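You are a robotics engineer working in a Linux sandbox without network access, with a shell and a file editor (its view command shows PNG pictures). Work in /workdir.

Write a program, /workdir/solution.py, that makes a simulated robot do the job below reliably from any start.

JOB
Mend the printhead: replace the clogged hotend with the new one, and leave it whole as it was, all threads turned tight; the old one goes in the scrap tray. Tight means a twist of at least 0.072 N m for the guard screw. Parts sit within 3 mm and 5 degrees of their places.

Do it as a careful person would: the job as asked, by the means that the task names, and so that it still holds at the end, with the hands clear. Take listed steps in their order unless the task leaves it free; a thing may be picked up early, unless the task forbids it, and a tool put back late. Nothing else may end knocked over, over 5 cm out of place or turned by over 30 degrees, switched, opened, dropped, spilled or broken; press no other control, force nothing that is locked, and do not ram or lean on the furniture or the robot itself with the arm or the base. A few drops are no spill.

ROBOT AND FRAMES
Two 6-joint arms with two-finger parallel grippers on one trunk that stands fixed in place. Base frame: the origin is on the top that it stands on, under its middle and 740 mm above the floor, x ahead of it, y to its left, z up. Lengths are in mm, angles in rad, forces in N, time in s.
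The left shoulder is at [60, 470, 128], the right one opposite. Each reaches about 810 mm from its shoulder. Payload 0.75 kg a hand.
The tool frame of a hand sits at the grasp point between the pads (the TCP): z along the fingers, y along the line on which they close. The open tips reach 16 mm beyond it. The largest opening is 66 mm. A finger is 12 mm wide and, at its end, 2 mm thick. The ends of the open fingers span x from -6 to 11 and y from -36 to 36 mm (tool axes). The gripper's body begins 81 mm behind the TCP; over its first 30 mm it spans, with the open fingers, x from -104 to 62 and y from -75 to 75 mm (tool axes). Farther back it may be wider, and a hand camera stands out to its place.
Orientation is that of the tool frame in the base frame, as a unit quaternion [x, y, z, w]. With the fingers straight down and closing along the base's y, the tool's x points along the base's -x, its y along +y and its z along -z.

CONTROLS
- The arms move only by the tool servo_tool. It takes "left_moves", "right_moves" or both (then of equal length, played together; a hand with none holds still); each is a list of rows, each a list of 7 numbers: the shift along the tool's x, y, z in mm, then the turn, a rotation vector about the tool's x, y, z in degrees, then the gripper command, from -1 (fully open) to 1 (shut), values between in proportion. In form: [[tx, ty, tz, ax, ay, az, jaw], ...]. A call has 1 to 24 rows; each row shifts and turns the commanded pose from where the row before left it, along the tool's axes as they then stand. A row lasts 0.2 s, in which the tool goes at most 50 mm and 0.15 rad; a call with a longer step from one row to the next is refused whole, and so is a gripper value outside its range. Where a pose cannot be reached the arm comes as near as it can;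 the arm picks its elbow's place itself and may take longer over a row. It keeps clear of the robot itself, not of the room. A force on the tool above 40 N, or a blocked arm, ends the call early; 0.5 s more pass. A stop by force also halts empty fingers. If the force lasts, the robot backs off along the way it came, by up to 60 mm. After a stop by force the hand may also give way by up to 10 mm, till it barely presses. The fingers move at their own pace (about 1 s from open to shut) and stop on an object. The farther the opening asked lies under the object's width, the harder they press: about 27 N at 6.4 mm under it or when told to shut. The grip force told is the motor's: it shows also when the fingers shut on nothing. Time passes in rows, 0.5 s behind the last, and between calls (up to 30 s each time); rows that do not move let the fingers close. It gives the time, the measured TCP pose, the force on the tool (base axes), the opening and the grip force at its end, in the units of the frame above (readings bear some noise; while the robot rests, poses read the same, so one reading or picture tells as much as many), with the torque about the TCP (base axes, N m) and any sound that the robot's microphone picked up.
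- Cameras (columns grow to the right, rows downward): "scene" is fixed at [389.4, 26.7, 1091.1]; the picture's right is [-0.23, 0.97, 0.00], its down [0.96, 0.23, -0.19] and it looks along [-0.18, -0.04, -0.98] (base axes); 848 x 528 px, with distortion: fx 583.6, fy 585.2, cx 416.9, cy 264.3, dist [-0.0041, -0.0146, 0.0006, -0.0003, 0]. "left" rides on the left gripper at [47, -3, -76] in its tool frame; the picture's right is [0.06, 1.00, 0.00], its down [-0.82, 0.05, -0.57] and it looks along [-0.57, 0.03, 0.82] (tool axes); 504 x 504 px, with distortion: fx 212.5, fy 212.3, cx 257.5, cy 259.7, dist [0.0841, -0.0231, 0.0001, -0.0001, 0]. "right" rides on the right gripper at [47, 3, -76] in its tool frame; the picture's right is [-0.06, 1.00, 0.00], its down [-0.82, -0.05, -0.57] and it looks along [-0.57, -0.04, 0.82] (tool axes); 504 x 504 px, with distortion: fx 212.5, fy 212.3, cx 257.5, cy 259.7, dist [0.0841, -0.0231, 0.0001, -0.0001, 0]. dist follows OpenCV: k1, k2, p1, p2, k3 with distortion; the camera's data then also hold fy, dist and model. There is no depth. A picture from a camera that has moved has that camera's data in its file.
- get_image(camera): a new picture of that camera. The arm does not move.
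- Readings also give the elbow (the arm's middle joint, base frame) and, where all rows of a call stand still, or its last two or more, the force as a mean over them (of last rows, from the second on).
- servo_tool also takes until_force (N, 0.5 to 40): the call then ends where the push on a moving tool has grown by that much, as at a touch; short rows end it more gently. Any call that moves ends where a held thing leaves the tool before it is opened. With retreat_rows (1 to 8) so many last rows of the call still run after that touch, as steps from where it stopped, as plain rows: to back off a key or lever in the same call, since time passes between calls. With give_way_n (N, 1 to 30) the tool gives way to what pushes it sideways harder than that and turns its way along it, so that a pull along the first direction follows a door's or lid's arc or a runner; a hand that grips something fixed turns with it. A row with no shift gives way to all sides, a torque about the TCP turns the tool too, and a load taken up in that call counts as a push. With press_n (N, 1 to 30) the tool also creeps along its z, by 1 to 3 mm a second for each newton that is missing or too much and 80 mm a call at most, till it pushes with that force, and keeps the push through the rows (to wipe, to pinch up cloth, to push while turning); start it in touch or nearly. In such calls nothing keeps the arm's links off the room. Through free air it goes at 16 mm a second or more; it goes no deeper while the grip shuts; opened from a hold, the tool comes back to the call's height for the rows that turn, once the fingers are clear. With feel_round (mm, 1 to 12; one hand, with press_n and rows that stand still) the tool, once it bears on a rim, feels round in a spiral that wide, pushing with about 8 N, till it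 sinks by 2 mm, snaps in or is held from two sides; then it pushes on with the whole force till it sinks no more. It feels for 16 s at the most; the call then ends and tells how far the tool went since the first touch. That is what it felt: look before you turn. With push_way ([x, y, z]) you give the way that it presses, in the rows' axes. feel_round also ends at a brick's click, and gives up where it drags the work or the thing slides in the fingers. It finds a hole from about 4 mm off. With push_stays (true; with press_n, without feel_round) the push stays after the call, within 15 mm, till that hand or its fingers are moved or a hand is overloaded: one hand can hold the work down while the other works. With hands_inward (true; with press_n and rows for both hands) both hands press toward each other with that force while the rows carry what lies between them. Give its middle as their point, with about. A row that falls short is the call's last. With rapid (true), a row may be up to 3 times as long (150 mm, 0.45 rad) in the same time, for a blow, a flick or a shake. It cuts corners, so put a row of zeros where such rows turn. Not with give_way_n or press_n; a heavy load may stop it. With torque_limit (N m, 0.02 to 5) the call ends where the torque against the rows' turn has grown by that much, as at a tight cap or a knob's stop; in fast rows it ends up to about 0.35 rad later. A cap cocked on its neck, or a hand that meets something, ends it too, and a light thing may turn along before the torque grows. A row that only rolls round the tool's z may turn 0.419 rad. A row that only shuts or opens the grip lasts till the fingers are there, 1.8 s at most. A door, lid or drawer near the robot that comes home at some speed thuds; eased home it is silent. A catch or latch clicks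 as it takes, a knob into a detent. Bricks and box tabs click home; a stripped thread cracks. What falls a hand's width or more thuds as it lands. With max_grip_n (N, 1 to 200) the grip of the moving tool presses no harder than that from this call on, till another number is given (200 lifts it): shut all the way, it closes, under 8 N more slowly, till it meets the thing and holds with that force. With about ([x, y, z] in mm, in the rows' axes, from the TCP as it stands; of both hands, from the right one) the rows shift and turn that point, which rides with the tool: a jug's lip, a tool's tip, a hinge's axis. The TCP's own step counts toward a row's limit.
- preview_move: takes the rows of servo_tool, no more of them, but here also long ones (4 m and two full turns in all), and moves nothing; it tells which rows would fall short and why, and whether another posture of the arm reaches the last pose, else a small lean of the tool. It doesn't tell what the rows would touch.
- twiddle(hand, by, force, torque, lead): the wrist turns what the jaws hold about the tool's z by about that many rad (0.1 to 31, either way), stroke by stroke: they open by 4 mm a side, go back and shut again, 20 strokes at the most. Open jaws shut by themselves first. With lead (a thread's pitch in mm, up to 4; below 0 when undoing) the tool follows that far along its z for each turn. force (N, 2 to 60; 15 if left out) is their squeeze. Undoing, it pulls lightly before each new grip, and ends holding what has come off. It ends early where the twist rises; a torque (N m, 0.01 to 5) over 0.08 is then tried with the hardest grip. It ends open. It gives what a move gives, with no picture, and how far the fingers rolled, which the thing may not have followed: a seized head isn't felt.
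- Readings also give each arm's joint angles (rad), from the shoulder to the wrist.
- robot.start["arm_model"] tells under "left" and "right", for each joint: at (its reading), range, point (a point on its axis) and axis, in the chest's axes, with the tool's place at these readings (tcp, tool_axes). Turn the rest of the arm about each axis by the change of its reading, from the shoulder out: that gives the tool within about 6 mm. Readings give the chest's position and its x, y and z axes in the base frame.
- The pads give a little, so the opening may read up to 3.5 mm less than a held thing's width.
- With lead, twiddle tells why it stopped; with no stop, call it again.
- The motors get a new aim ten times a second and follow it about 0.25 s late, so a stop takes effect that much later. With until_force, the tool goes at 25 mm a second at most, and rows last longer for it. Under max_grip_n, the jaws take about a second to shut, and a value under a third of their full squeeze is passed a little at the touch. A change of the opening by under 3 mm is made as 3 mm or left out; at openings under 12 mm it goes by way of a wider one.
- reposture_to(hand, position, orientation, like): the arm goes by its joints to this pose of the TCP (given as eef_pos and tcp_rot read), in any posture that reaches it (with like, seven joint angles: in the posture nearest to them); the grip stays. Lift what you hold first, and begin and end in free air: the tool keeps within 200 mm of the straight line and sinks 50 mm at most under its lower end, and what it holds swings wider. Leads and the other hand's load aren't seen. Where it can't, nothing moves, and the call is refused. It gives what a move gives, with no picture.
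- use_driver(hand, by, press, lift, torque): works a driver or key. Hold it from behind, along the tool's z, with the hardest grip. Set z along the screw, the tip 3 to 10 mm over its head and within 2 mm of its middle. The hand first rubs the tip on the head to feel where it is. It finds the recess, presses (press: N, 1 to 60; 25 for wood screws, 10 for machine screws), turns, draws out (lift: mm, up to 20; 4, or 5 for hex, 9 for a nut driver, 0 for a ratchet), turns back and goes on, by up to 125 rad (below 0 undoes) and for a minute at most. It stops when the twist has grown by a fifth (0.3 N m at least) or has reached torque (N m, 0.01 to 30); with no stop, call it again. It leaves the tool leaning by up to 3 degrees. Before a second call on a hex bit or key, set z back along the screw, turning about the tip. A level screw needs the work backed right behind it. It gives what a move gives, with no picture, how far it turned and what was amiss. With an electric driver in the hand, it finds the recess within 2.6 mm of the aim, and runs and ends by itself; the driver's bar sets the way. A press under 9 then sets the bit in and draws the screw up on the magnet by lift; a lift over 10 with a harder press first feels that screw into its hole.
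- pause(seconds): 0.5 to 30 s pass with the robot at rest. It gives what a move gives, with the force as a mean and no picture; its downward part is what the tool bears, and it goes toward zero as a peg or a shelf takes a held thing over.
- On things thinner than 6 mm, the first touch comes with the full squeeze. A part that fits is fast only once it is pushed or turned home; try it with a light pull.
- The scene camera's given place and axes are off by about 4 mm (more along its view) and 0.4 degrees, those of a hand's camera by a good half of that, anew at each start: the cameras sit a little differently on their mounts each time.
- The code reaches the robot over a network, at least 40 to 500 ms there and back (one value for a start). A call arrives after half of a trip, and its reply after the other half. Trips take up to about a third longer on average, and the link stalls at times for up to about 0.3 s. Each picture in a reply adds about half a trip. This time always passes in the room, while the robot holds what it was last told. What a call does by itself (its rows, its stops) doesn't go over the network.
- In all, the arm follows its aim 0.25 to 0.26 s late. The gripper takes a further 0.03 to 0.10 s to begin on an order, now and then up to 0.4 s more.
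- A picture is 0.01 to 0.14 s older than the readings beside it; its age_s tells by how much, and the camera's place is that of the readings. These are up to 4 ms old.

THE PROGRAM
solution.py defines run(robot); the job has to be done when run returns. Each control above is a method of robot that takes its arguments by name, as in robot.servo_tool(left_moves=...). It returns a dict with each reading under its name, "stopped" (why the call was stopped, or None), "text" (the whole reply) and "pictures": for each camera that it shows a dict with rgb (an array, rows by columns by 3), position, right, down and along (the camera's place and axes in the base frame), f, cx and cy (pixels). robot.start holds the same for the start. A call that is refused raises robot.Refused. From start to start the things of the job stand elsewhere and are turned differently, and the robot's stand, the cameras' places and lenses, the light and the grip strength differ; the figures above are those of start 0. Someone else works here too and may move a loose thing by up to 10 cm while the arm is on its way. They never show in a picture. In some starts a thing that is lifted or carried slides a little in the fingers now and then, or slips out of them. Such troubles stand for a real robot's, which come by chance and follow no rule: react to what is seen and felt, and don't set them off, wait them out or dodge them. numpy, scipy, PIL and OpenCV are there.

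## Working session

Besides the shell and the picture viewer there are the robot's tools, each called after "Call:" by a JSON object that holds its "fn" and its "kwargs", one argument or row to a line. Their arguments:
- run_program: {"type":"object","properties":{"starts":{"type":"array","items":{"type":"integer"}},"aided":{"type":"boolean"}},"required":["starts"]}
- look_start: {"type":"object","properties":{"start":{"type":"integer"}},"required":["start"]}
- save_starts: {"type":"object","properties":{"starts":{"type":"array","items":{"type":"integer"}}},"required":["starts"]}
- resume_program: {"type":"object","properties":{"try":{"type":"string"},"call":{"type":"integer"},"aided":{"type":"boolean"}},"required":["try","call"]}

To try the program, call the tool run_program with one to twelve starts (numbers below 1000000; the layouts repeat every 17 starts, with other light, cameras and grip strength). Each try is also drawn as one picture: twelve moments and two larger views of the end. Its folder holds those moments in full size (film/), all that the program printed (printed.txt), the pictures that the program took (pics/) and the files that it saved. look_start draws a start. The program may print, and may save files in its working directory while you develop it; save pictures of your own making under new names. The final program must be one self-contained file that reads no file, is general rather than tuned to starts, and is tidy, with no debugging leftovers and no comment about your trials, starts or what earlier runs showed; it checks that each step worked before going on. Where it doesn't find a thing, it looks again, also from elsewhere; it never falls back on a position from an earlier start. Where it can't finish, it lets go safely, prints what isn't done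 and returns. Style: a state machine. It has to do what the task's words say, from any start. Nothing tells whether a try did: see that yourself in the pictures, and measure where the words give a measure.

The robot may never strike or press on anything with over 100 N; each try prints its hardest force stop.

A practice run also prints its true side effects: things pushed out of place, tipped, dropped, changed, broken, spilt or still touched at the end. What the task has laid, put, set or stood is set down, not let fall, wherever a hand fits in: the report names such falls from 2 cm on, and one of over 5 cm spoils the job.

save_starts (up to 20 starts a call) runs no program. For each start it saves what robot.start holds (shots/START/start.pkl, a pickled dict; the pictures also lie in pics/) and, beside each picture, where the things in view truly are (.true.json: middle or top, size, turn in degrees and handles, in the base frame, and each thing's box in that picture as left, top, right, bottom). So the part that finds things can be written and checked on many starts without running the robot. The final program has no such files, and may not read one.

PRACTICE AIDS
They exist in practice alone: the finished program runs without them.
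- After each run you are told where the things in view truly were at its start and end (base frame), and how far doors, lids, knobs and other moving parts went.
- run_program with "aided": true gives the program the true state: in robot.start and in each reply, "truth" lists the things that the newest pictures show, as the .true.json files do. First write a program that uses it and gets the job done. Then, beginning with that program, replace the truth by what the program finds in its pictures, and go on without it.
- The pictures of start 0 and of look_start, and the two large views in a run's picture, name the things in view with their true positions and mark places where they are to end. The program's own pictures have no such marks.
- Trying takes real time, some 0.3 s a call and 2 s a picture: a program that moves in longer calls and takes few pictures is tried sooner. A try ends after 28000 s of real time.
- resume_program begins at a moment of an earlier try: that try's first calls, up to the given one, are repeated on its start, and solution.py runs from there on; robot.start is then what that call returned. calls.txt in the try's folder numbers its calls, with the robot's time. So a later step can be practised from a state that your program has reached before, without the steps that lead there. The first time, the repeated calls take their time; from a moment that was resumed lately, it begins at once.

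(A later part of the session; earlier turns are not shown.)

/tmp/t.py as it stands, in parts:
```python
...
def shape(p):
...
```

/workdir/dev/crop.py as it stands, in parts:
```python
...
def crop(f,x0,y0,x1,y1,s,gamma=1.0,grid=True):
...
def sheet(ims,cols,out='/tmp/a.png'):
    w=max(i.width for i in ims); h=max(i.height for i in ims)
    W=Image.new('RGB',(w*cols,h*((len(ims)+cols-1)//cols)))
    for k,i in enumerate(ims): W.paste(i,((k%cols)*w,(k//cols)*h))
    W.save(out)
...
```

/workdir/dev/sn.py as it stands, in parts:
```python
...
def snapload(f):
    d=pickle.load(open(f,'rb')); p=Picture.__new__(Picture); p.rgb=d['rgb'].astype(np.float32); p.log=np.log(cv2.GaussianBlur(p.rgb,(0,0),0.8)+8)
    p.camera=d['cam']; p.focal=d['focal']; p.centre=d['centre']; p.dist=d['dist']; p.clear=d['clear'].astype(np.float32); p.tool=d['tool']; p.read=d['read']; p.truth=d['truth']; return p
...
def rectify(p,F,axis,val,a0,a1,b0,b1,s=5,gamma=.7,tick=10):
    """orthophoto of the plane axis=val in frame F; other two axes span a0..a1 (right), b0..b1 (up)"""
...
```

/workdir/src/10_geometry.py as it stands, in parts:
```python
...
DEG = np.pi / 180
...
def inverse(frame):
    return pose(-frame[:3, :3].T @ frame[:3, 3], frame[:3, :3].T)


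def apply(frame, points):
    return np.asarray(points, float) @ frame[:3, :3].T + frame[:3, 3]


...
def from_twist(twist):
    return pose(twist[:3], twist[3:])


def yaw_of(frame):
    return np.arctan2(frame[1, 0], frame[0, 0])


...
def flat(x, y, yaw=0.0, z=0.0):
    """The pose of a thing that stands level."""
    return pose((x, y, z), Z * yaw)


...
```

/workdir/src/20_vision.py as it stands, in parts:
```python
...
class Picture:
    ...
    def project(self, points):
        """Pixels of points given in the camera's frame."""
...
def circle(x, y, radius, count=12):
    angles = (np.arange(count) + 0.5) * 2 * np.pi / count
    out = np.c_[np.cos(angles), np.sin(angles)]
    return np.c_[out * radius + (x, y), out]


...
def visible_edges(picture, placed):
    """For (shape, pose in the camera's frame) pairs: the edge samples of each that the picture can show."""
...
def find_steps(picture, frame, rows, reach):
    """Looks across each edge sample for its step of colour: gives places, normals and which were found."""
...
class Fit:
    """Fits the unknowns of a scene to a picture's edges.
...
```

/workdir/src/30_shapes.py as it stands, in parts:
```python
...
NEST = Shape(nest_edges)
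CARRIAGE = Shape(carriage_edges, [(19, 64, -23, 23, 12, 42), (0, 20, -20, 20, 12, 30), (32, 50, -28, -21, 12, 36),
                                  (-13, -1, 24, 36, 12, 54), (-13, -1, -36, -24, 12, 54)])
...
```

```bash
cd /workdir && cat src/30_shapes.py src/40_arm.py; cat dev/mk.sh dev/dbg.py dev/x.py dev/sn.py
```

```text
# --------------------------------------------------------------------------- what the things look like
# The printhead's frame lies on the table under the carriage's middle, x from the nozzle to the motor.
# Each part is described where it sits in that frame.

POST_X, POST_Y, POST_TOP = -7.0, 30.0, 54.0
GUARD_TOP = 57.0
TIP = 16.0


def nest_edges(eye):
    return [outline(rectangle(-71.5, 71.5, -47.5, 47.5, 6), 5.7, 12.5, eye, TEAL),
            outline(hole(rectangle(-67.2, 67.2, -43, 43, 8)), None, 12.5, eye, TEAL),
            outline(rectangle(-80, 80, -65.9, 65.9, 10), 0, 3.7, eye, PALE)]


def carriage_edges(eye):
    return [outline(circle(41.1, 0, 7.85, 16), 40.9, 40.9, eye, DARK)]


def guard_edges(eye):
    return [outline(rectangle(-52, 0, -38, 38, 3.5, 7), 52.8, GUARD_TOP, eye, YELLOW)]


def finger_lines(opening):
    """For each finger, in the tool's frame: the corners of its outline as the hand's camera sees it."""
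    corners = np.array([(13.67, 13.45, -10), (8.87, 0.69, TIP), (8.87, 0, TIP), (-1.25, -0.05, TIP), (-10.58, 2.52, -10)])
    return [(corners + (0, opening / 2, 0)) * (1, side, 1) for side in (1, -1)]


def finger_shape(opening):
    rows = []
    for corners, side in zip(finger_lines(opening), (1, -1)):
        for first, outward, shares in ((0, X, np.linspace(0, 0.9, 14)), (2, -Y * side, np.linspace(0.2, 0.8, 8)),
                                       (3, -Y * side, np.linspace(0.1, 1.3, 14))):
            way = corners[first + 1] - corners[first]
            rows.append(edges(corners[first] + shares[:, None] * way, outward, unit(way), DARK))
    return Shape(lambda eye: rows)


def blank_fingers(picture, mount, opening):
    """Marks what the fingers and the gripper hide in a hand camera's picture."""
    hidden = np.zeros(picture.clear.shape, np.uint8)
    for corners, side in zip(finger_lines(opening), (1, -1)):
        back, far = corners[1] + 2.6 * (corners[0] - corners[1]), corners[3] + 3 * (corners[4] - corners[3])
        knuckle = np.array([(29, opening / 2 + 4, -45), (29, 95, -45), (-25, 95, -62), (-25, opening / 2 + 4, -62)])
        for polygon in ([back, corners[1], corners[3], far, far + (0, side * 90, 0)], knuckle * (1, side, 1)):
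            dense = np.vstack([np.linspace(a, b, 12) for a, b in zip(polygon, np.roll(polygon, -1, 0))])
            cv2.fillPoly(hidden, [np.round(picture.project(apply(inverse(mount), dense))).astype(np.int32)], 1)
    hidden[int(0.93 * len(hidden)):] = 1
    picture.clear[cv2.dilate(hidden, np.ones((7, 7), np.uint8)) > 0] = 0


NEST = Shape(nest_edges)
CARRIAGE = Shape(carriage_edges, [(19, 64, -23, 23, 12, 42), (0, 20, -20, 20, 12, 30), (32, 50, -28, -21, 12, 36),
                                  (-13, -1, 24, 36, 12, 54), (-13, -1, -36, -24, 12, 54)])
GUARD = Shape(guard_edges, [(-53, 1, -39, 39, 52, 57)])
STACK = Shape(guard_edges, [(-53, 1, -39, 39, 38, 57), (-66, 0, -22, 22, 12, 40), (-15, 1, -39, 39, 12, 40)])


def driver_edges(eye):
    """The electric driver: its frame lies at the bit's tip, z up its axis, x toward the way bar's green end."""
    rows = [silhouette((-21, 21, -21, 21, 110, 220), 5.5, eye, GREEN)]
    if abs(eye[1]) > 45:
        pad = rectangle(-13, 13, 124.3, 189.6, 4)
        outward = np.c_[pad[:, 2], np.zeros(len(pad)), pad[:, 3]]
        points = np.c_[pad[:, 0], np.full(len(pad), np.sign(eye[1]) * 21.4), pad[:, 1]]
        rows.append(edges(points, outward, np.cross(outward, Y), (0.3, -1.0, 0.2)))
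    return rows


DRIVER = Shape(driver_edges, [(-21, 21, -21, 21, 110, 220), (-13, 13, -13, 13, 86, 110)])


# --------------------------------------------------------------------------- the arms

UPPER_ARM, ELBOW_OFFSET, FOREARM, HAND = np.hypot(60, 300), np.arctan2(60, 300), 300.0, 199.8
FULL_OPENING = 66.0
JOINT_PLAY = np.array([0.004, 0.0105, 0.008, 0.003, 0.0025, 0.006])
JOINT_STIFFNESS = np.array([240.0, 240.0, 240.0, 75.0, 75.0, 15.0]) * 1000


def jaw_for(opening):
    return float(np.clip(1 - 2 * opening / FULL_OPENING, -1, 1))


def path_between(start, end, step, turn_step=0.11):
    """Evenly spaced poses along the straight way from start to end, end included."""
    turn = turn_of(inverse(start) @ end)
    count = int(max(1, np.ceil(norm(end[:3, 3] - start[:3, 3]) / step), np.ceil(norm(turn) / turn_step)))
    return [pose(start[:3, 3] + (end[:3, 3] - start[:3, 3]) * share, (start @ pose(turn=turn * share))[:3, :3])
            for share in np.arange(1, count + 1) / count]


class Arm:
    """One arm: its kinematics, what its readings are off by, and moves to true poses."""

    def __init__(self, robot, side):
        self.robot, self.side = robot, side
        model = robot.start["arm_model"][side]
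        self.shoulder = np.array(model["point"][1]) + robot.start["chest position"]
        self.sense = np.sign(model["axis"][0][2])
        self.limits = np.delete(model["range"], 2, 0)
        self.note(robot.start)
        self.command = self.read.copy()
        self.jaw = jaw_for(self.opening)
        self.mount = inverse(self.read) @ Picture(robot.start["pictures"][side]).camera
        self.errors = np.zeros(12)
        self.sightings = []
        self.slack = np.zeros(6)
        self.slack_pose = self.read
        self.lag = np.c_[np.zeros(6), JOINT_PLAY]
        self.lag_doubt = np.tile(np.diag([0.004, 0.002]) ** 2, (6, 1, 1))

    # ---- kinematics

    def links(self, q):
        """The elbow's and the wrist's place and the tool's pose at joint angles q."""
        base = spin(Z, self.sense * q[0])[:3, :3]
        elbow = self.shoulder + base @ [np.sin(q[1] + ELBOW_OFFSET), 0, np.cos(q[1] + ELBOW_OFFSET)] * UPPER_ARM
        forearm = base @ spin(Y, q[1] + q[2])[:3, :3]
        wrist = elbow + forearm[:, 2] * FOREARM
        turn = forearm @ (spin(Z, self.sense * q[3]) @ spin(Y, q[4]) @ spin(Z, self.sense * q[5]))[:3, :3]
        return elbow, wrist, pose(wrist + turn[:, 2] * HAND, turn)

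    def forward(self, q):
        return self.links(q)[2]

    def slopes(self, q, point=(0, 0, 0)):
        """How a point of the tool moves with each joint."""
        return np.column_stack([apply(self.forward(q + nudge) - self.forward(q), point) for nudge in np.eye(6) * 1e-4]) * 1e4

    def joints(self, tool):
        """Joint angles for a tool pose, elbow up; stretched out toward it if it is too far."""
        wrist = tool[:3, 3] - tool[:3, 2] * HAND - self.shoulder
        heading = np.arctan2(wrist[1], wrist[0])
        bend = np.arccos(np.clip((wrist @ wrist - UPPER_ARM ** 2 - FOREARM ** 2) / (2 * UPPER_ARM * FOREARM), -1, 1))
        lean = np.arctan2(norm(wrist[:2]), wrist[2]) - np.arctan2(FOREARM * np.sin(bend), UPPER_ARM + FOREARM * np.cos(bend))
        rest = (spin(Z, heading) @ spin(Y, lean + bend))[:3, :3].T @ tool[:3, :3]
        return np.array([self.sense * heading, lean - ELBOW_OFFSET, bend + ELBOW_OFFSET,
                         self.sense * np.arctan2(rest[1, 2], rest[0, 2]), np.arccos(np.clip(rest[2, 2], -1, 1)),
                         self.sense * np.arctan2(rest[2, 1], -rest[2, 0])])

    # ---- from readings to true poses and back

    def note(self, reply):
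        self.reply = reply
        self.read = pose(reply[self.side + "_eef_pos"], Rotation.from_quat(reply[self.side + "_tcp_rot"]).as_matrix())
        self.opening = reply[self.side + "_opening"]
        self.force = np.array(reply.get(self.side + "_mean force", reply[self.side + "_contact_force"]))

    def modelled(self, read, errors):
        return from_twist(errors[6:]) @ self.forward(self.joints(read) + errors[:6])

    def true(self, read=None):
        """The true pose at a reading: joint and base errors, and near the last sighting what these left over."""
        read = self.read if read is None else read
        apart = twist_of(inverse(self.slack_pose) @ read)
        nearness = np.exp(-(norm(apart[:3]) / 120) ** 2 - (norm(apart[3:]) / 0.8) ** 2)
        return self.modelled(read, self.errors) @ from_twist(self.slack * nearness)

    def reading_for(self, target):
        read = target
        for _ in range(5):
            read = read @ inverse(self.true(read)) @ target
        return read

    def sighted(self, tool, covariance):
        """Takes in that the tool was seen to be truly at this pose."""
        whiten = np.linalg.inv(np.linalg.cholesky(covariance + np.diag([0.6] * 3 + [0.003] * 3) ** 2))
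        others = [s for s in self.sightings if norm(twist_of(inverse(s[0]) @ self.read) * (1, 1, 1, 100, 100, 100)) > 20]
        self.sightings = others[-24:] + [(self.read, tool, whiten)]
        sigma = np.r_[0.008, 0.012, 0.015, 0.05, 0.05, 0.05, 4, 4, 2, 0.003, 0.003, 0.003]

        def misses(errors):
            return np.concatenate([w @ twist_of(inverse(self.modelled(r, errors)) @ t) for r, t, w in self.sightings]
                                  + [errors / sigma])

        for _ in range(2 if len(self.sightings) < 3 else 1):
            miss = misses(self.errors)
            slopes = np.column_stack([misses(self.errors + nudge) - miss for nudge in np.diag(sigma * 1e-3)]) * 1e3
            self.errors = self.errors - np.linalg.lstsq(slopes, miss, rcond=None)[0] * sigma
        self.slack = twist_of(inverse(self.modelled(self.read, self.errors)) @ tool)
        self.slack_pose = self.read

    # ---- the hand's camera

    def picture(self, blank=True):
        picture = Picture(self.robot.get_image(camera=self.side)["pictures"][self.side])
        picture.camera = self.true() @ self.mount
        if blank:
            blank_fingers(picture, self.mount, self.opening)
        return picture

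    def calibrate_camera(self):
        """Finds where the camera truly sits on the hand from the outline of the fingers."""
        picture, fingers, given = self.picture(blank=False), finger_shape(self.opening), self.mount

        def mount(x):
            return shift(*x[:3]) @ given @ pose(turn=x[3:])

        steps = np.arange(-8, 8.1, 1)
        places = grid(steps, steps, steps)
        scores = contrast(picture, fingers, [inverse(given) @ shift(*-place) for place in places], 0.9)
        fit = Fit(picture, lambda x: [(fingers, inverse(mount(x)))], [3, 3, 3, 0.003, 0.003, 0.003], (3, 2, 1.5),
                  np.r_[places[scores.argmax()], 0, 0, 0])
        if fit.share[0] > 0.8:
            self.mount = mount(fit.x)
        return fit.share[0] > 0.8

    # ---- moving
    # A joint trails its command by a sag and, with the way that it last turned, by its play: both are learnt.

    def send(self, commands, opening=None, **options):
        """Plays commanded poses, a row each or more where they lie far apart. Tells whether all rows ran."""
        if opening is not None:
            self.jaw = jaw_for(opening)
        commands = [part for start, end in zip([self.command] + commands, commands) for part in path_between(start, end, 48, 0.14)]
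        for first in range(0, len(commands), 24):
            rows = []
            for command in commands[first:first + 24]:
                step = twist_of(inverse(self.command) @ command)
                rows.append([*map(float, step[:3]), *map(float, step[3:] / DEG), self.jaw])
                self.command = command
            self.note(self.robot.servo_tool(**{self.side + "_moves": rows}, **options))
            if self.reply["stopped"]:
                self.command = self.read.copy()
                self.lag_doubt[:, 0, 0] += 0.004 ** 2
                return False
        return True

    def aim(self, q, way, force=(0, 0, 0)):
        """The command that brings the joints to q, turning the given ways, and pushes with a force there."""
        return self.forward(q + self.lag[:, 0] + way * self.lag[:, 1] + self.slopes(q).T @ force / JOINT_STIFFNESS)

    def follow(self, path, opening=None, touch=False, **options):
        """Leads the joints through a list of angles. With touch, things may be in the way, and nothing is learnt."""
        start = at = self.joints(self.read)
        way, commands = np.zeros(6), []
        for q in path:
            turning = np.abs(q - at) > 0.0012
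            way, at = np.where(turning, np.sign(q - at), way), np.where(turning, q, at)
            commands.append(self.aim(at, way))
        ran = self.send(commands, opening, **options)
        if ran and not touch:
            self.learn_lag(way * (np.abs(self.joints(self.read) - start) > 0.002))
        return ran

    def move(self, target, step=25.0, **options):
        """Goes straight to a true pose, by so many mm a row."""
        return self.follow([self.joints(tool) for tool in path_between(self.read, self.reading_for(target), step)], **options)

    def learn_lag(self, way):
        gap = wrap(self.joints(self.command) - self.joints(self.read))
        for joint, (lag, doubt) in enumerate(zip(self.lag, self.lag_doubt)):
            shares = np.array([1, way[joint]])
            miss = gap[joint] - lag @ shares
            if not way[joint]:
                miss = np.sign(miss) * max(0, abs(miss) - lag[1] - 0.002)
            if miss:
                doubt += np.diag([0.0006 ** 2 + (abs(miss) > 0.006) * miss ** 2, 0.0002 ** 2])
                gain = doubt @ shares / (shares @ doubt @ shares + 0.0016 ** 2)
                lag += gain * miss
                doubt -= np.outer(gain, shares @ doubt)
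        self.lag[:, 1] = np.clip(self.lag[:, 1], 0.5 * JOINT_PLAY, 1.8 * JOINT_PLAY)

    def settle(self, target, within=0.4, tries=10, weights=(1, 1, 0.6), point=(0, 0, 0)):
        """Creeps through the joints' friction till a point of the tool is where a true pose has it. Gives what is left."""
        wanted = self.reading_for(target)
        goal, urge = self.joints(wanted), np.zeros(6)
        for attempt in range(tries + 1):
            now = self.joints(self.read)
            miss = norm((apply(wanted, point) - apply(self.read, point)) * weights)
            wrist_off = np.abs(goal - now)[3:] > 0.009
            if (miss < within and not wrist_off.any()) or attempt == tries:
                return miss
            aim = np.r_[now[:3], np.where(wrist_off, goal[3:], now[3:])]
            slopes = self.slopes(aim, point)[:, :3]
            aim[:3] += np.linalg.solve(slopes, apply(wanted, point) - apply(self.forward(aim), point))
            way = np.sign(aim - now) * (np.abs(aim - now) > np.r_[0.6 * within / np.linalg.norm(slopes, axis=0), 0, 0, 0] + 1e-6)
            urge = np.where(urge * way > 0, urge, 0)
            self.send([self.aim(aim + urge, way)])
            moved = (self.joints(self.read) - now) * way
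            urge = np.where(moved < 0.3 * np.abs(aim - now), urge + way * 0.0012, 0)
            self.learn_lag(way * (moved > 0.0025))

    def grip(self, opening, **options):
        self.send([self.command] * 2, opening, **options)
        return self.opening
#!/bin/bash
cd /workdir; cat src/[1-4]*.py dev/dbg.py "$@" > solution.py; python3 -m py_compile solution.py


# ---- development helpers
import pickle as _pk, os as _os
np.set_printoptions(suppress=True, linewidth=200, precision=2)
_K = np.array([1, 1, 1, 1 / DEG, 1 / DEG, 1 / DEG])
class Tap:
    """Logs every call to log.pkl (pictures only by number)."""
    def __init__(s, r): s._r = r; s.start = r.start; s.Refused = r.Refused; s.log = []; s.n = 0
    def __getattr__(s, k):
        f = getattr(s._r, k)
        def g(**kw):
            r = f(**kw); s.n += 1
            s.log.append((s.n, k, kw, {a: b for a, b in r.items() if a != 'pictures'})); return r
        return g
    def save(s): _pk.dump(s.log, open('log.pkl', 'wb'))
def say(a, tag, H=np.eye(4)):
    T = inverse(H) @ a.true(); r = a.reply
    print(f'[{a.robot.n}] {tag}: t={r["clock"]:.0f} tip', apply(T, [0, 0, TIP]), 'z', T[:2, 2] / DEG, 'yaw %.1f' % (yaw_of(T) / DEG), 'F', a.force.round(1), 'Tz', r[a.side + '_ft_torque'][2], 'op', a.opening, r[a.side + '_gripper_force'], r['stopped'] or '', r.get('sound', ''))
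def overlay(pic, placed, name, z=2):
    im = cv2.resize(pic.rgb.astype('uint8'), None, fx=z, fy=z, interpolation=cv2.INTER_CUBIC)
    for rows, (sh, T) in zip(visible_edges(pic, placed), placed):
        for p in pic.project(apply(T, rows[:, :3])): cv2.circle(im, tuple(int(v) for v in np.round((p * z + (z - 1) / 2) * 16)), 14, (255, 0, 255), -1, cv2.LINE_AA, 4)
    cv2.imwrite(name, im[..., ::-1])
def ck(a, name):
    print('CK', name, a.robot.n)
    _pk.dump((a.robot.n, {k: v for k, v in a.__dict__.items() if k not in ('robot', 'reply')}), open(f'ck_{name}.pkl', 'wb'))
def restore(robot, run, name):
    import glob
    a = Arm.__new__(Arm); robot.n, d = _pk.load(open(glob.glob(f'/workdir/runs/{run}*/ck_{name}.pkl')[0], 'rb')); a.__dict__.update(d); a.robot = robot
    a.note(robot.start if a.side + '_eef_pos' in robot.start else robot.pause(seconds=0.5)); return a
def look(a,H,shapes,wide=False,name=None):
    pic=a.picture(); T0=a.true()
    def scene(x):
        C=inverse(T0@from_twist(x)@a.mount)@H; return [(s,C) for s in shapes]
    x0=None
    if wide:
        st=np.arange(-8,8.1,.8)*DEG; c=grid(st,st,np.arange(-6,7,3)*DEG)
        piv=a.mount[:3,3]; xs=[twist_of(shift(*piv)@pose(turn=v)@shift(*-piv)) for v in c]
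        both=Shape(lambda e:nest_edges(e)+guard_edges(e))
        x0=xs[contrast(pic,both,[scene(x)[0][1] for x in xs],2.5).argmax()]
    f=Fit(pic,scene,[10,10,10,.1,.1,.1] if wide else [1.5,1.5,1.5,.006,.006,.006],(8,6,4,3,2,1.5) if wide else (4,3,2,1.5),x0)
    print(f'[{a.robot.n}] look',f.x*_K,'+-',f.spread*_K,f.hits,f.shown)
    if name: overlay(pic,scene(f.x),name)
    a.sighted(T0@from_twist(f.x),f.covariance)
    return pic
def tip_at(H,p,yaw): return H@downward(np.array(p,float)+[0,0,TIP],yaw*DEG)
def go(a,T):
    R=a.reading_for(T); q0=a.joints(a.read); q1=a.joints(R)
    if abs(q1[5]-q0[5])>2: 
        a.move(a.true(a.forward((q0+q1)/2)))
    a.move(T)
def setup(robot,H,side='left'):
    a=Arm(robot,side)
    go(a,tip_at(H,(10,30,190),180)); m=a.mount; print(a.calibrate_camera(),a.mount[:3,3]-m[:3,3])
    S=[NEST,CARRIAGE,STACK]
    go(a,tip_at(H,(0,0,130),180)); look(a,H,S,True,'o1.png')
    go(a,tip_at(H,(0,0,110),90)); look(a,H,S,True)
    go(a,tip_at(H,(0,0,100),0)); look(a,H,S,True)
    print(a.errors)
    return a,S
def screws(r): return [(t['centre'],t['yaw'],t['tilt']) for t in r.get('truth',[]) if t['name'] in('guard screw',)]
def truth(a,names=None):
    print('   truth',[(t['name'][:10],t['centre'],t['yaw'],t['tilt']) for t in a.robot.log[-1][3].get('truth',[]) if t['name'] in (names or ('guard screw','fan guard','small fan','fan duct','neck clamp','clogged hotend','new hotend','printhead carriage'))])
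def roll(a,ang,dz=0,step=0.3,**kw):
    n=int(np.ceil(abs(ang)/step-1e-6)); c=a.command
    return a.send([c@shift(0,0,dz*k/n)@spin(Z,ang*k/n) for k in range(1,n+1)],**kw)
def lean(p,az,tilt):
    """fingers point toward azimuth az (deg), tilted from vertical; camera below"""
    return downward(np.array(p,float),(az+180)*DEG)@spin(Y,-tilt*DEG)
def snap(a,name):
    pic=a.picture(); _pk.dump(dict(cam=pic.camera,rgb=pic.rgb.astype('uint8'),clear=pic.clear>0,focal=pic.focal,centre=pic.centre,dist=pic.dist,tool=a.true(),read=a.read,truth=a.robot.log[-1][3].get('truth')),open(f's_{name}.pkl','wb')); cv2.imwrite(f's_{name}.png',pic.rgb[...,::-1].astype('uint8')); return pic
def jgo(a,T):
    q0=a.joints(a.read); q1=a.joints(a.reading_for(T)); n=int(max(1,np.abs(q1-q0).max()/0.06))
    a.follow([q0+(q1-q0)*k/n for k in range(1,n+1)])
def ck2(arms,name):
    print('CK',name,arms[0].robot.n)
    _pk.dump((arms[0].robot.n,[{k:v for k,v in a.__dict__.items() if k not in('robot','reply')} for a in arms]),open(f'ck_{name}.pkl','wb'))
def restore2(robot,run,name):
    import glob
    n,ds=_pk.load(open(glob.glob(f'/workdir/runs/{run}*/ck_{name}.pkl')[0],'rb')); robot.n=n; out=[]
    r=robot.start if 'left_eef_pos' in robot.start else robot.pause(seconds=0.5)
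    for d in ds:
        a=Arm.__new__(Arm); a.__dict__.update(d); a.robot=robot; a.note(r); out.append(a)
        if a.lag.shape==(2,6): a.lag=np.c_[a.lag.mean(0),JOINT_PLAY]; a.lag_doubt=np.tile(np.diag([0.004,0.002])**2,(6,1,1))
    return out
def locate(pic,shape,T,mid,sigma,reaches=(8,6,4,3,2,1.5),name=None,others=()):
    C=inverse(pic.camera); M=shift(*mid)
    at=lambda x:T@M@from_twist(x)@inverse(M)
    sc=lambda x:[(shape,C@at(x))]+[(s,C@P) for s,P in others]
    f=Fit(pic,sc,sigma,reaches); print('locate',f.x*_K,'+-',f.spread*_K,f.hits,f.shown)
    if name: overlay(pic,sc(f.x),name)
    return at(f.x)
def dtruth(a):
    for t in a.robot.log[-1][3].get('truth',[]):
        if 'shaft' in t['name']: print('   tip',t['pivot'],t['axis'],'turn',t['now'],end='')
        if 'way bar' in t['name']: print('   bar',t['now'],end='')
        if t['name']=='guard screw': print('   scr',t['centre'],t['yaw'],end='')
    print()
STIFF=np.array([240,240,240,75,75,15.])
def jac(a,q):
    T=a.forward(q); J=np.zeros((6,6))
    for k in range(6):
        U=a.forward(q+np.eye(6)[k]*1e-5); J[:3,k]=(U[:3,3]-T[:3,3])/1e-5/1000; J[3:,k]=turn_of(U@inverse(T))/1e-5
    return J
def press(b,forces,st,rows=1):
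    home=b.read.copy(); q0=b.joints(home); integ=wrap(b.joints(b.command)-q0); J=jac(b,q0)
    for F in forces:
        goal=b.joints(shift(0,0,b.read[2,3]-home[2,3])@home)
        integ+=0.7*(goal-b.joints(b.read))
        b.send([b.forward(goal+integ+J.T@[0,0,-F,0,0,0]/STIFF)]*rows); st(F)

def tr(a,*N): print('     ',[(t['name'][-5:],t['centre'],t.get('yaw'),t.get('tilt')) for t in a.robot.log[-1][3]['truth'] if 'centre' in t and any(n in t['name'] for n in N)])
def replay(arms,run,upto):
    import glob
    for n,k,kw,r in _pk.load(open(glob.glob(f'/workdir/runs/{run}*/log.pkl')[0],'rb')):
        if n>upto: break
        for a in arms:
            for row in kw.get(a.side+'_moves',[]): a.command=a.command@pose(row[:3],np.array(row[3:6])*DEG); a.jaw=row[6]
    arms[0].robot.n=upto
import pickle,sys,glob
sys.path.insert(0,'/workdir/dev')
for f in sorted(glob.glob('/workdir/src/[1-4]*.py')): exec(open(f).read())
from crop import crop,sheet
np.set_printoptions(suppress=True,linewidth=200,precision=2)
def snapload(f):
    d=pickle.load(open(f,'rb')); p=Picture.__new__(Picture); p.rgb=d['rgb'].astype(np.float32); p.log=np.log(cv2.GaussianBlur(p.rgb,(0,0),0.8)+8)
    p.camera=d['cam']; p.focal=d['focal']; p.centre=d['centre']; p.dist=d['dist']; p.clear=d['clear'].astype(np.float32); p.tool=d['tool']; p.read=d['read']; p.truth=d['truth']; return p
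def on_plane(p,px,F,axis,val):
    """pixel -> point in frame F on the plane coordinate[axis]=val"""
    o=apply(inverse(F),p.camera[:3,3]); r=p.rays(px)@F[:3,:3]
    return o+r*((val-o[axis])/r[:,axis:axis+1])
def rectify(p,F,axis,val,a0,a1,b0,b1,s=5,gamma=.7,tick=10):
    """orthophoto of the plane axis=val in frame F; other two axes span a0..a1 (right), b0..b1 (up)"""
    from PIL import Image,ImageDraw
    A=np.arange(a0,a1,1/s)+.5/s; B=np.arange(b1,b0,-1/s)-.5/s; g=np.zeros((len(B),len(A),3)); o=[k for k in range(3) if k!=axis]
    g[...,o[0]]=A[None]; g[...,o[1]]=B[:,None]; g[...,axis]=val
    px=p.pixels(apply(F,g)).astype(np.float32); im=cv2.remap(p.rgb,px[...,0],px[...,1],cv2.INTER_CUBIC)
    im=Image.fromarray((255*(np.clip(im,0,255)/255)**gamma).astype('uint8')); d=ImageDraw.Draw(im)
    for x in range(int(np.ceil(a0/tick))*tick,int(a1),tick):
        d.text(((x-a0)*s-6,0),str(x),fill='cyan')
        for y in range(int(np.ceil(b0/tick))*tick,int(b1),tick): d.rectangle([(x-a0)*s-1,(b1-y)*s-1,(x-a0)*s,(b1-y)*s],fill='cyan')
    for y in range(int(np.ceil(b0/tick))*tick,int(b1),tick): d.text((0,(b1-y)*s-5),str(y),fill='cyan')
    return im
```

View /workdir/start0/pics/000_scene.png

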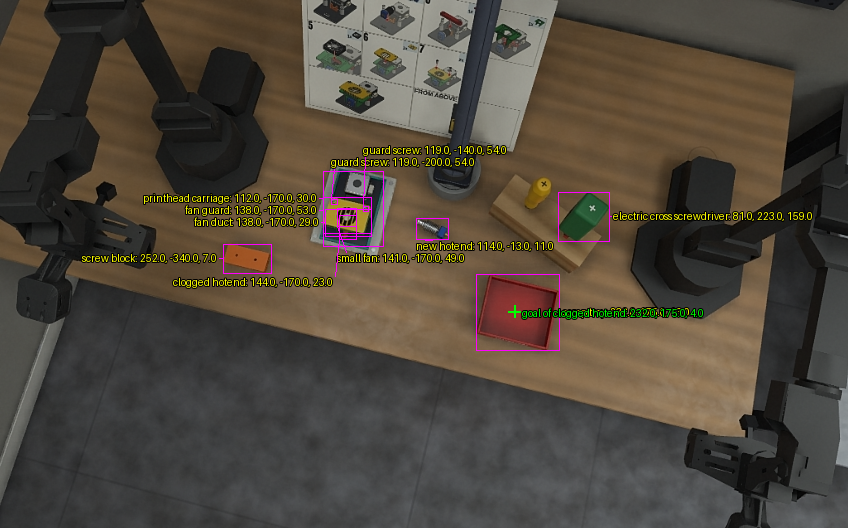

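```bash
cd /workdir && cat dev/crop.py dev/lay.py; python3 dev/lay.py; ls shots/2 shots/2/pics; ls runs/024*/s_*.pkl runs/033*/s_*.pkl runs/034*/s_*.pkl runs/035*/s_*.pkl runs/038*/s_*.pkl runs/042*/s_*.pkl runs/01[5-7]*/s_*.pkl| tr '\n' ' '
```

```text
import sys
from PIL import Image, ImageDraw
import numpy as np
def crop(f,x0,y0,x1,y1,s,gamma=1.0,grid=True):
    im=Image.open(f).convert('RGB') if isinstance(f,str) else Image.fromarray(f)
    im=im.crop((x0,y0,x1,y1)).resize((int((x1-x0)*s),int((y1-y0)*s)),Image.BICUBIC)
    im=Image.fromarray((255*(np.array(im)/255.)**gamma).astype('uint8'))
    if grid:
        d=ImageDraw.Draw(im); st=20 if x1-x0<300 else 50
        for x in range((x0//st+1)*st,x1,st): d.line([((x-x0+.5)*s,0),((x-x0+.5)*s,6)],fill='cyan'); d.text(((x-x0)*s-6,7),str(x),fill='cyan')
        for y in range((y0//st+1)*st,y1,st): d.line([(0,(y-y0+.5)*s),(6,(y-y0+.5)*s)],fill='cyan'); d.text((8,(y-y0)*s-4),str(y),fill='cyan')
    return im
def sheet(ims,cols,out='/tmp/a.png'):
    w=max(i.width for i in ims); h=max(i.height for i in ims)
    W=Image.new('RGB',(w*cols,h*((len(ims)+cols-1)//cols)))
    for k,i in enumerate(ims): W.paste(i,((k%cols)*w,(k//cols)*h))
    W.save(out)
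if __name__=='__main__':
    a=sys.argv; crop(a[1],*map(int,a[2:6]),float(a[6]),float(a[7]) if len(a)>7 else 1).save('/tmp/a.png')
import json,glob,numpy as np
def layout(s):
    out={}
    for f in glob.glob(f'/workdir/shots/{s}/pics/*.true.json'):
        d=json.load(open(f)); d=d if isinstance(d,list) else d['things']
        for t in d:
            if 'centre' in t: out.setdefault(t['name'][:22],t)
    return out
if __name__=='__main__':
  for s in range(17):
    L=layout(s); c=L['printhead carriage']; C=np.array(c['centre'][:2]); sg=np.sign(C[1])
    near=np.array([60,470*sg]); far=np.array([60,-470*sg])
    u=-1 if c['yaw']>0 else 1
    S=[C+[-7*u,d] for d in (30,-30)]
    def dd(n):
        if n not in L: return '-'
        p=np.array(L[n]['centre'][:2]); return '%s y%d N%d F%d'%(p.astype(int),L[n].get('yaw',0),np.linalg.norm(p-near),np.linalg.norm(p-far))
    wb=[t for k,t in L.items() if k.startswith('way')]
    print(s,C,'scr N',[int(np.linalg.norm(p-near)) for p in S],'F',[int(np.linalg.norm(p-far)) for p in S],'| E',dd('electric cross screwdr'),'| M',dd('cross screwdriver'),'| bar',wb and wb[0]['now'])
0 [ 112. -170.] scr N [335, 276] F [612, 672] | E [ 81 223] y66 N693 F247 | M - | bar []
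1 [138. 120.] scr N [327, 386] F [624, 564] | E [ 277 -250] y-103 N751 F309 | M [ 296 -169] y-103 N681 F382 | bar -5.0
2 [188.  70.] scr N [389, 446] F [582, 524] | E [ 247 -191] y-111 N686 F335 | M [ 276 -113] y-111 N621 F417 | bar -5.0
3 [  62. -120.] scr N [380, 320] F [560, 620] | E [-22 270] y87 N744 F216 | M [-26 187] y87 N662 F295 | bar []
4 [ 88. 170.] scr N [270, 330] F [670, 610] | E [ 195 -162] y-92 N646 F336 | M - | bar -5.0
5 [188.  70.] scr N [389, 446] F [582, 524] | E [ 338 -288] y-12 N807 F332 | M [ 286 -221] y-53 N727 F336 | bar -5.0
6 [138.  70.] scr N [376, 435] F [574, 514] | E [ 148 -243] y-94 N718 F243 | M [ 152 -160] y-94 N636 F323 | bar -5.0
7 [188.  70.] scr N [389, 446] F [582, 524] | E [ 324 -303] y-79 N816 F312 | M [ 307 -222] y-79 N734 F350 | bar -5.0
8 [138. 120.] scr N [327, 386] F [624, 564] | E [ 169 -211] y-76 N689 F281 | M [ 148 -131] y-76 N607 F350 | bar []
9 [188.  70.] scr N [389, 446] F [582, 524] | E [ 190 -260] y-88 N741 F246 | M [ 186 -177] y-88 N659 F318 | bar -5.0
10 [188.  70.] scr N [389, 446] F [582, 524] | E [ 251 -211] y-54 N707 F321 | M [ 201 -145] y-54 N630 F354 | bar -5.0
11 [138.  70.] scr N [376, 435] F [574, 514] | E [ 233 -321] y-101 N809 F228 | M [ 248 -239] y-101 N733 F297 | bar []
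12 [188. 120.] scr N [342, 398] F [631, 572] | E [ 254 -184] y-97 N682 F345 | M [ 263 -101] y-97 N606 F421 | bar -5.0
13 [188.  70.] scr N [389, 446] F [582, 524] | E [ 182 -283] y-89 N762 F223 | M [ 180 -200] y-89 N680 F295 | bar -5.0
14 [188.  70.] scr N [389, 446] F [582, 524] | E [ 221 -320] y-109 N806 F220 | M [ 247 -241] y-109 N735 F295 | bar -5.0
15 [188.  70.] scr N [389, 446] F [582, 524] | E [ 291 -197] y-85 N705 F357 | M [ 283 -114] y-85 N625 F420 | bar -5.0
16 [138. 120.] scr N [327, 386] F [624, 564] | E [ 200 -248] y-64 N731 F262 | M [ 163 -174] y-64 N652 F313 | bar -5.0
shots/2:
pics
start.pkl

shots/2/pics:
000_left.json
000_left.png
000_left.true.json
000_right.json
000_right.png
000_right.true.json
000_scene.json
000_scene.png
000_scene.true.json
runs/015_start2/s_n0.pkl runs/015_start2/s_n1.pkl runs/015_start2/s_open.pkl runs/015_start2/s_over.pkl runs/015_start2/s_shut.pkl runs/015_start2/s_up.pkl runs/016_start2/s_at.pkl runs/016_start2/s_n.pkl runs/017_start2/s_p.pkl runs/017_start2/s_q.pkl runs/017_start2/s_r.pkl runs/017_start2/s_s.pkl runs/017_start2/s_t.pkl runs/017_start2/s_up.pkl runs/024_start2/s_fanput.pkl runs/024_start2/s_fanup.pkl runs/024_start2/s_guardput.pkl runs/024_start2/s_guardup.pkl runs/024_start2/s_noguard.pkl runs/024_start2/s_v0.pkl runs/024_start2/s_v1.pkl runs/024_start2/s_v2.pkl runs/024_start2/s_v3.pkl runs/033_start2/s_c0.pkl runs/033_start2/s_c1.pkl runs/033_start2/s_c2.pkl runs/033_start2/s_duct.pkl runs/033_start2/s_ductput.pkl runs/034_start2/s_c0.pkl runs/034_start2/s_c1.pkl runs/034_start2/s_c2.pkl runs/034_start2/s_cput.pkl runs/034_start2/s_cup.pkl runs/035_start2/s_c0.pkl runs/035_start2/s_c1.pkl runs/035_start2/s_c2.pkl runs/035_start2/s_g.pkl runs/035_start2/s_g0.pkl runs/035_start2/s_put.pkl runs/035_start2/s_up.pkl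 runs/038_start2/s_grip.pkl runs/038_start2/s_pre.pkl runs/042_start2/s_d0.pkl runs/042_start2/s_d1-1.pkl runs/042_start2/s_d11.pkl runs/042_start2/s_d2-1.pkl runs/042_start2/s_d21.pkl runs/042_start2/s_d3-1.pkl runs/042_start2/s_d31.pkl runs/042_start2/s_d4-1.pkl runs/042_start2/s_d41.pkl runs/042_start2/s_d5.pkl runs/042_start2/s_h0.pkl runs/042_start2/s_h1.pkl runs/042_start2/s_h2.pkl runs/042_start2/s_h3.pkl runs/042_start2/s_h4.pkl runs/042_start2/s_h5.pkl runs/042_start2/s_h6.pkl runs/042_start2/s_t0.pkl runs/042_start2/s_t1.pkl 
```

```bash
cd /workdir && cat > /tmp/v.py <<'E'
exec(open('/workdir/dev/sn.py').read())
names=['024_start2/s_guardup','024_start2/s_guardput','024_start2/s_noguard','033_start2/s_duct','033_start2/s_ductput','033_start2/s_c0','034_start2/s_cup','034_start2/s_cput','034_start2/s_c0','035_start2/s_g0','035_start2/s_up','035_start2/s_c2']
ims=[]
for n in names:
    p=snapload(f'runs/{n}.pkl'); ims.append(crop(p.rgb.astype('uint8'),90,40,430,380,1.1,0.8,False))
    T=inverse(flat(188,70))@p.tool; print(n,apply(T,(0,0,16)),round(yaw_of(T)/DEG))
sheet(ims,4)
E
python3 /tmp/v.py
```

```text
024_start2/s_guardup [-26.53  -2.24  89.28] 90
024_start2/s_guardput [-25.35 157.04  81.67] 90
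024_start2/s_noguard [-26.4   -2.87  89.1 ] 90
033_start2/s_duct [-23.93  -4.83  87.76] 90
033_start2/s_ductput [-25.56 233.71  84.19] 89
033_start2/s_c0 [-17.54  54.86  46.69] 90
034_start2/s_cup [-6.51 -3.78 61.41] 90
034_start2/s_cput [ 53.37 236.14  57.02] 89
034_start2/s_c0 [-12.04  55.18  48.24] 89
035_start2/s_g0 [-25.84  -0.53  17.61] -180
035_start2/s_up [-25.67   0.67  43.17] -180
035_start2/s_c2 [-25.29   0.06  44.75] 180
```

View /tmp/a.png

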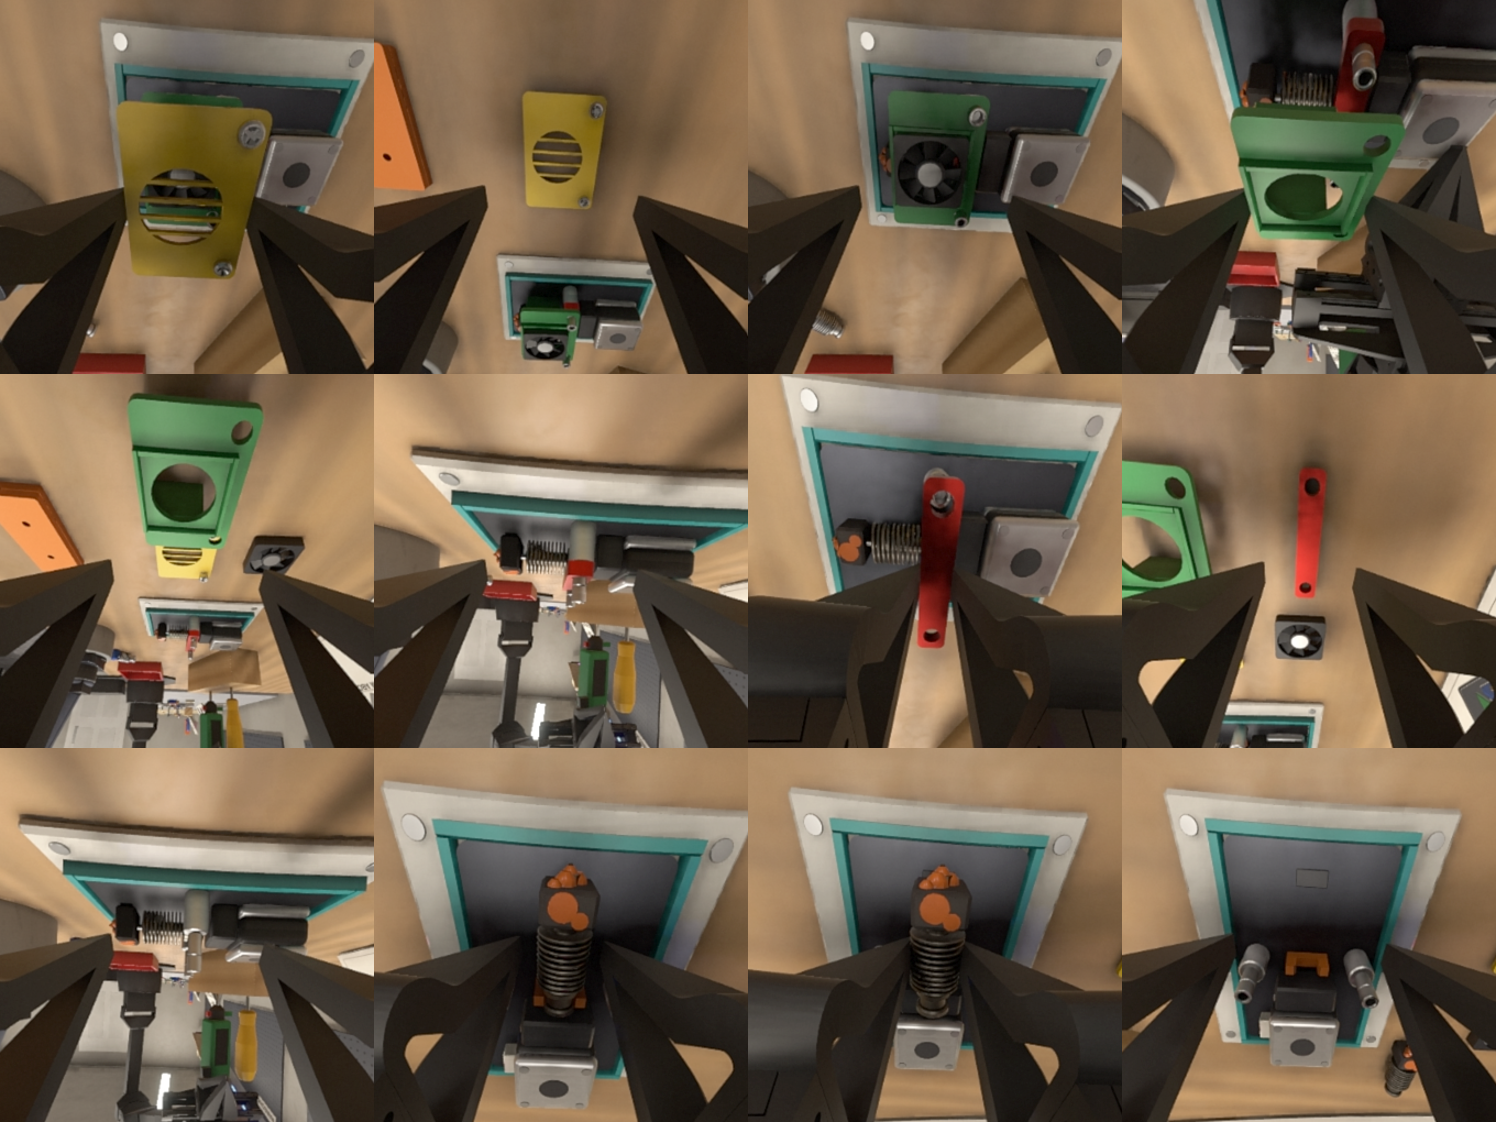

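```bash
cd /workdir && cat >> dev/sn.py <<'E'
H2=flat(188,70)
def fixcam(p,H=H2,shapes=None,verbose=True):
    shapes=shapes or [NEST,CARRIAGE]; C=p.camera
    sc=lambda x:[(s,inverse(C@from_twist(x))@H) for s in shapes]
    f=Fit(p,sc,[3,3,3,.015,.015,.015],(8,6,4,3,2,1.5)); p.camera=C@from_twist(f.x)
    if verbose: print(f.x*[1,1,1,57,57,57],f.spread*[1,1,1,57,57,57],f.hits,f.shown)
    return p
def over(p,placed,box=None,s=2,gamma=.7):
    from PIL import Image
    box=box or (0,0,p.rgb.shape[1],p.rgb.shape[0]); x0,y0,x1,y1=box
    im=np.array(crop(p.rgb.astype('uint8'),*box,s,gamma,False))
    pl=[(sh,inverse(p.camera)@T) for sh,T in placed]
    for rows,(sh,T) in zip(visible_edges(p,pl),pl):
        if not len(rows): continue
        spot,nrm,found=find_steps(p,T,rows,2); px=p.project(apply(T,rows[:,:3]))
        ok=found&(np.abs(((px-spot)*nrm).sum(1))<0.8)
        for q,g in zip(px,ok): cv2.circle(im,tuple(int(v) for v in np.round(((q-(x0,y0))*s+(s-1)/2)*16)),18,(0,255,255) if g else (255,0,255),-1,cv2.LINE_AA,4)
    return Image.fromarray(im)
def L(n): return snapload(glob.glob(f'/workdir/runs/{n[:3]}*/s_{n[3:]}.pkl')[0])
E
cat > /tmp/v.py <<'E'
exec(open('/workdir/dev/sn.py').read())
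ims=[]
p=fixcam(L('035c2')); ims+= [rectify(p,H2,2,41,10,75,-35,35,7),rectify(p,H2,2,54,-35,30,-38,38,6.5), rectify(p,H2,2,27,-35,30,-35,35,7)]
p=fixcam(L('024noguard')); ims+=[rectify(p,H2,2,41,10,75,-35,35,7),rectify(p,H2,2,44,-58,8,-42,42,6)]
p=fixcam(L('033c2')); ims+=[rectify(p,H2,2,40,-38,28,-42,42,6)]
sheet(ims,3)
E
python3 /tmp/v.py
```

```text
[-0.16  0.01 -0.01 -0.    0.04  0.02] [0.44 0.36 0.11 0.13 0.15 0.09] [92 16] [99 16]
[ 0.15 -0.74 -0.31 -0.36  0.03 -0.08] [0.68 0.65 0.28 0.2  0.17 0.12] [92 16] [117  16]
[ 0.18 -0.05 -0.05 -0.05 -0.05 -0.04] [0.59 0.44 0.15 0.15 0.18 0.13] [92 16] [108  16]
```

View /tmp/a.png

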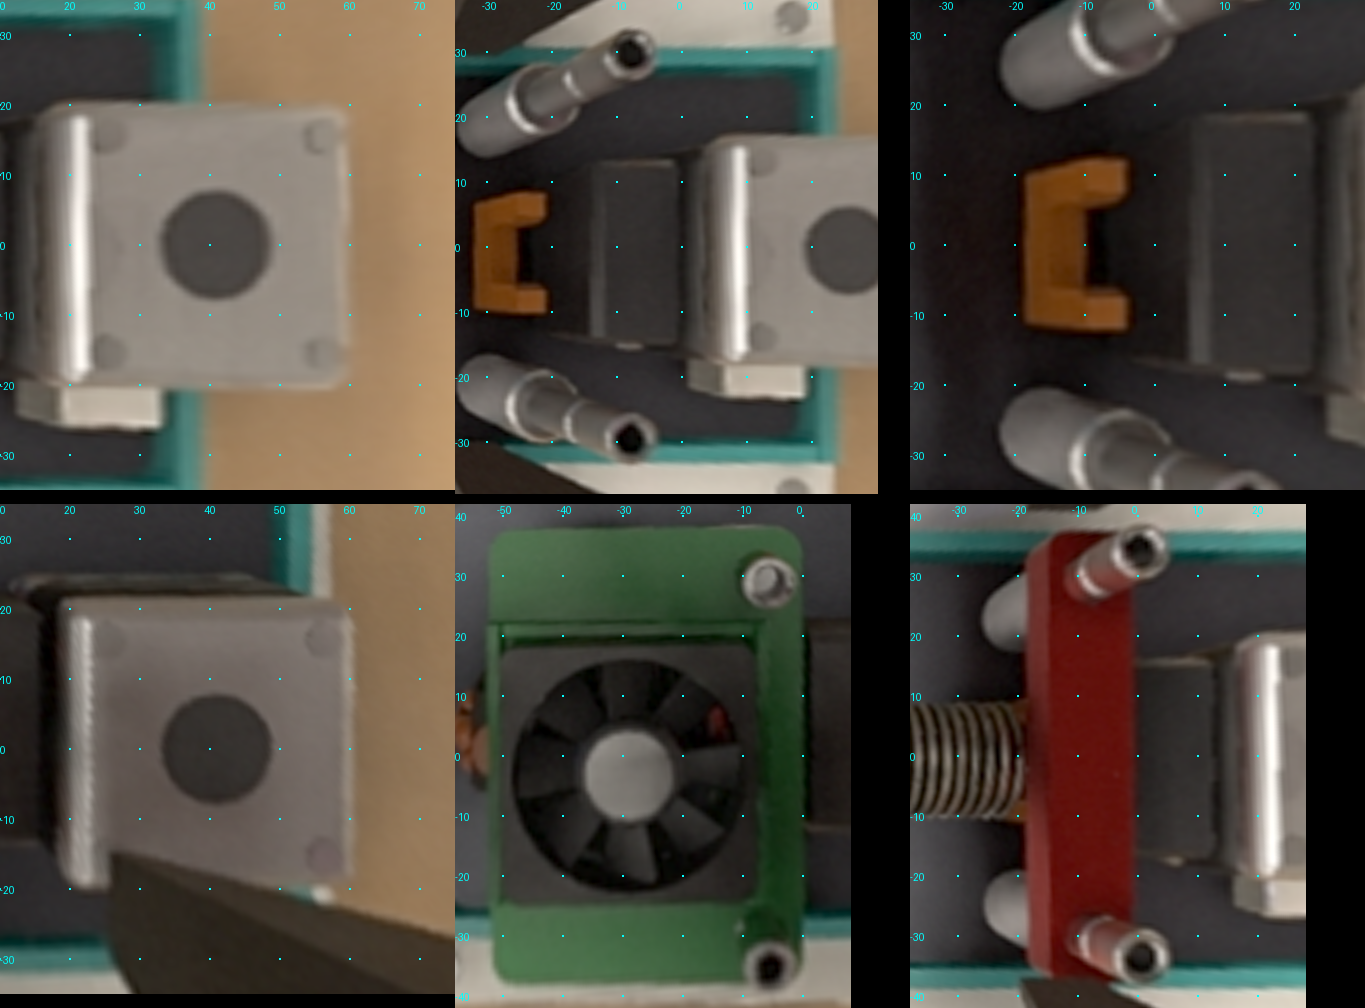

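```bash
cd /workdir && cat > /tmp/v.py <<'E'
exec(open('/workdir/dev/sn.py').read())
from PIL import Image
ims=[Image.open(f'shots/{s}/pics/000_scene.png').convert('RGB').resize((424,264),Image.LANCZOS) for s in range(1,17)]
sheet(ims,4)
E
python3 /tmp/v.py
```

```text
(no output)
```

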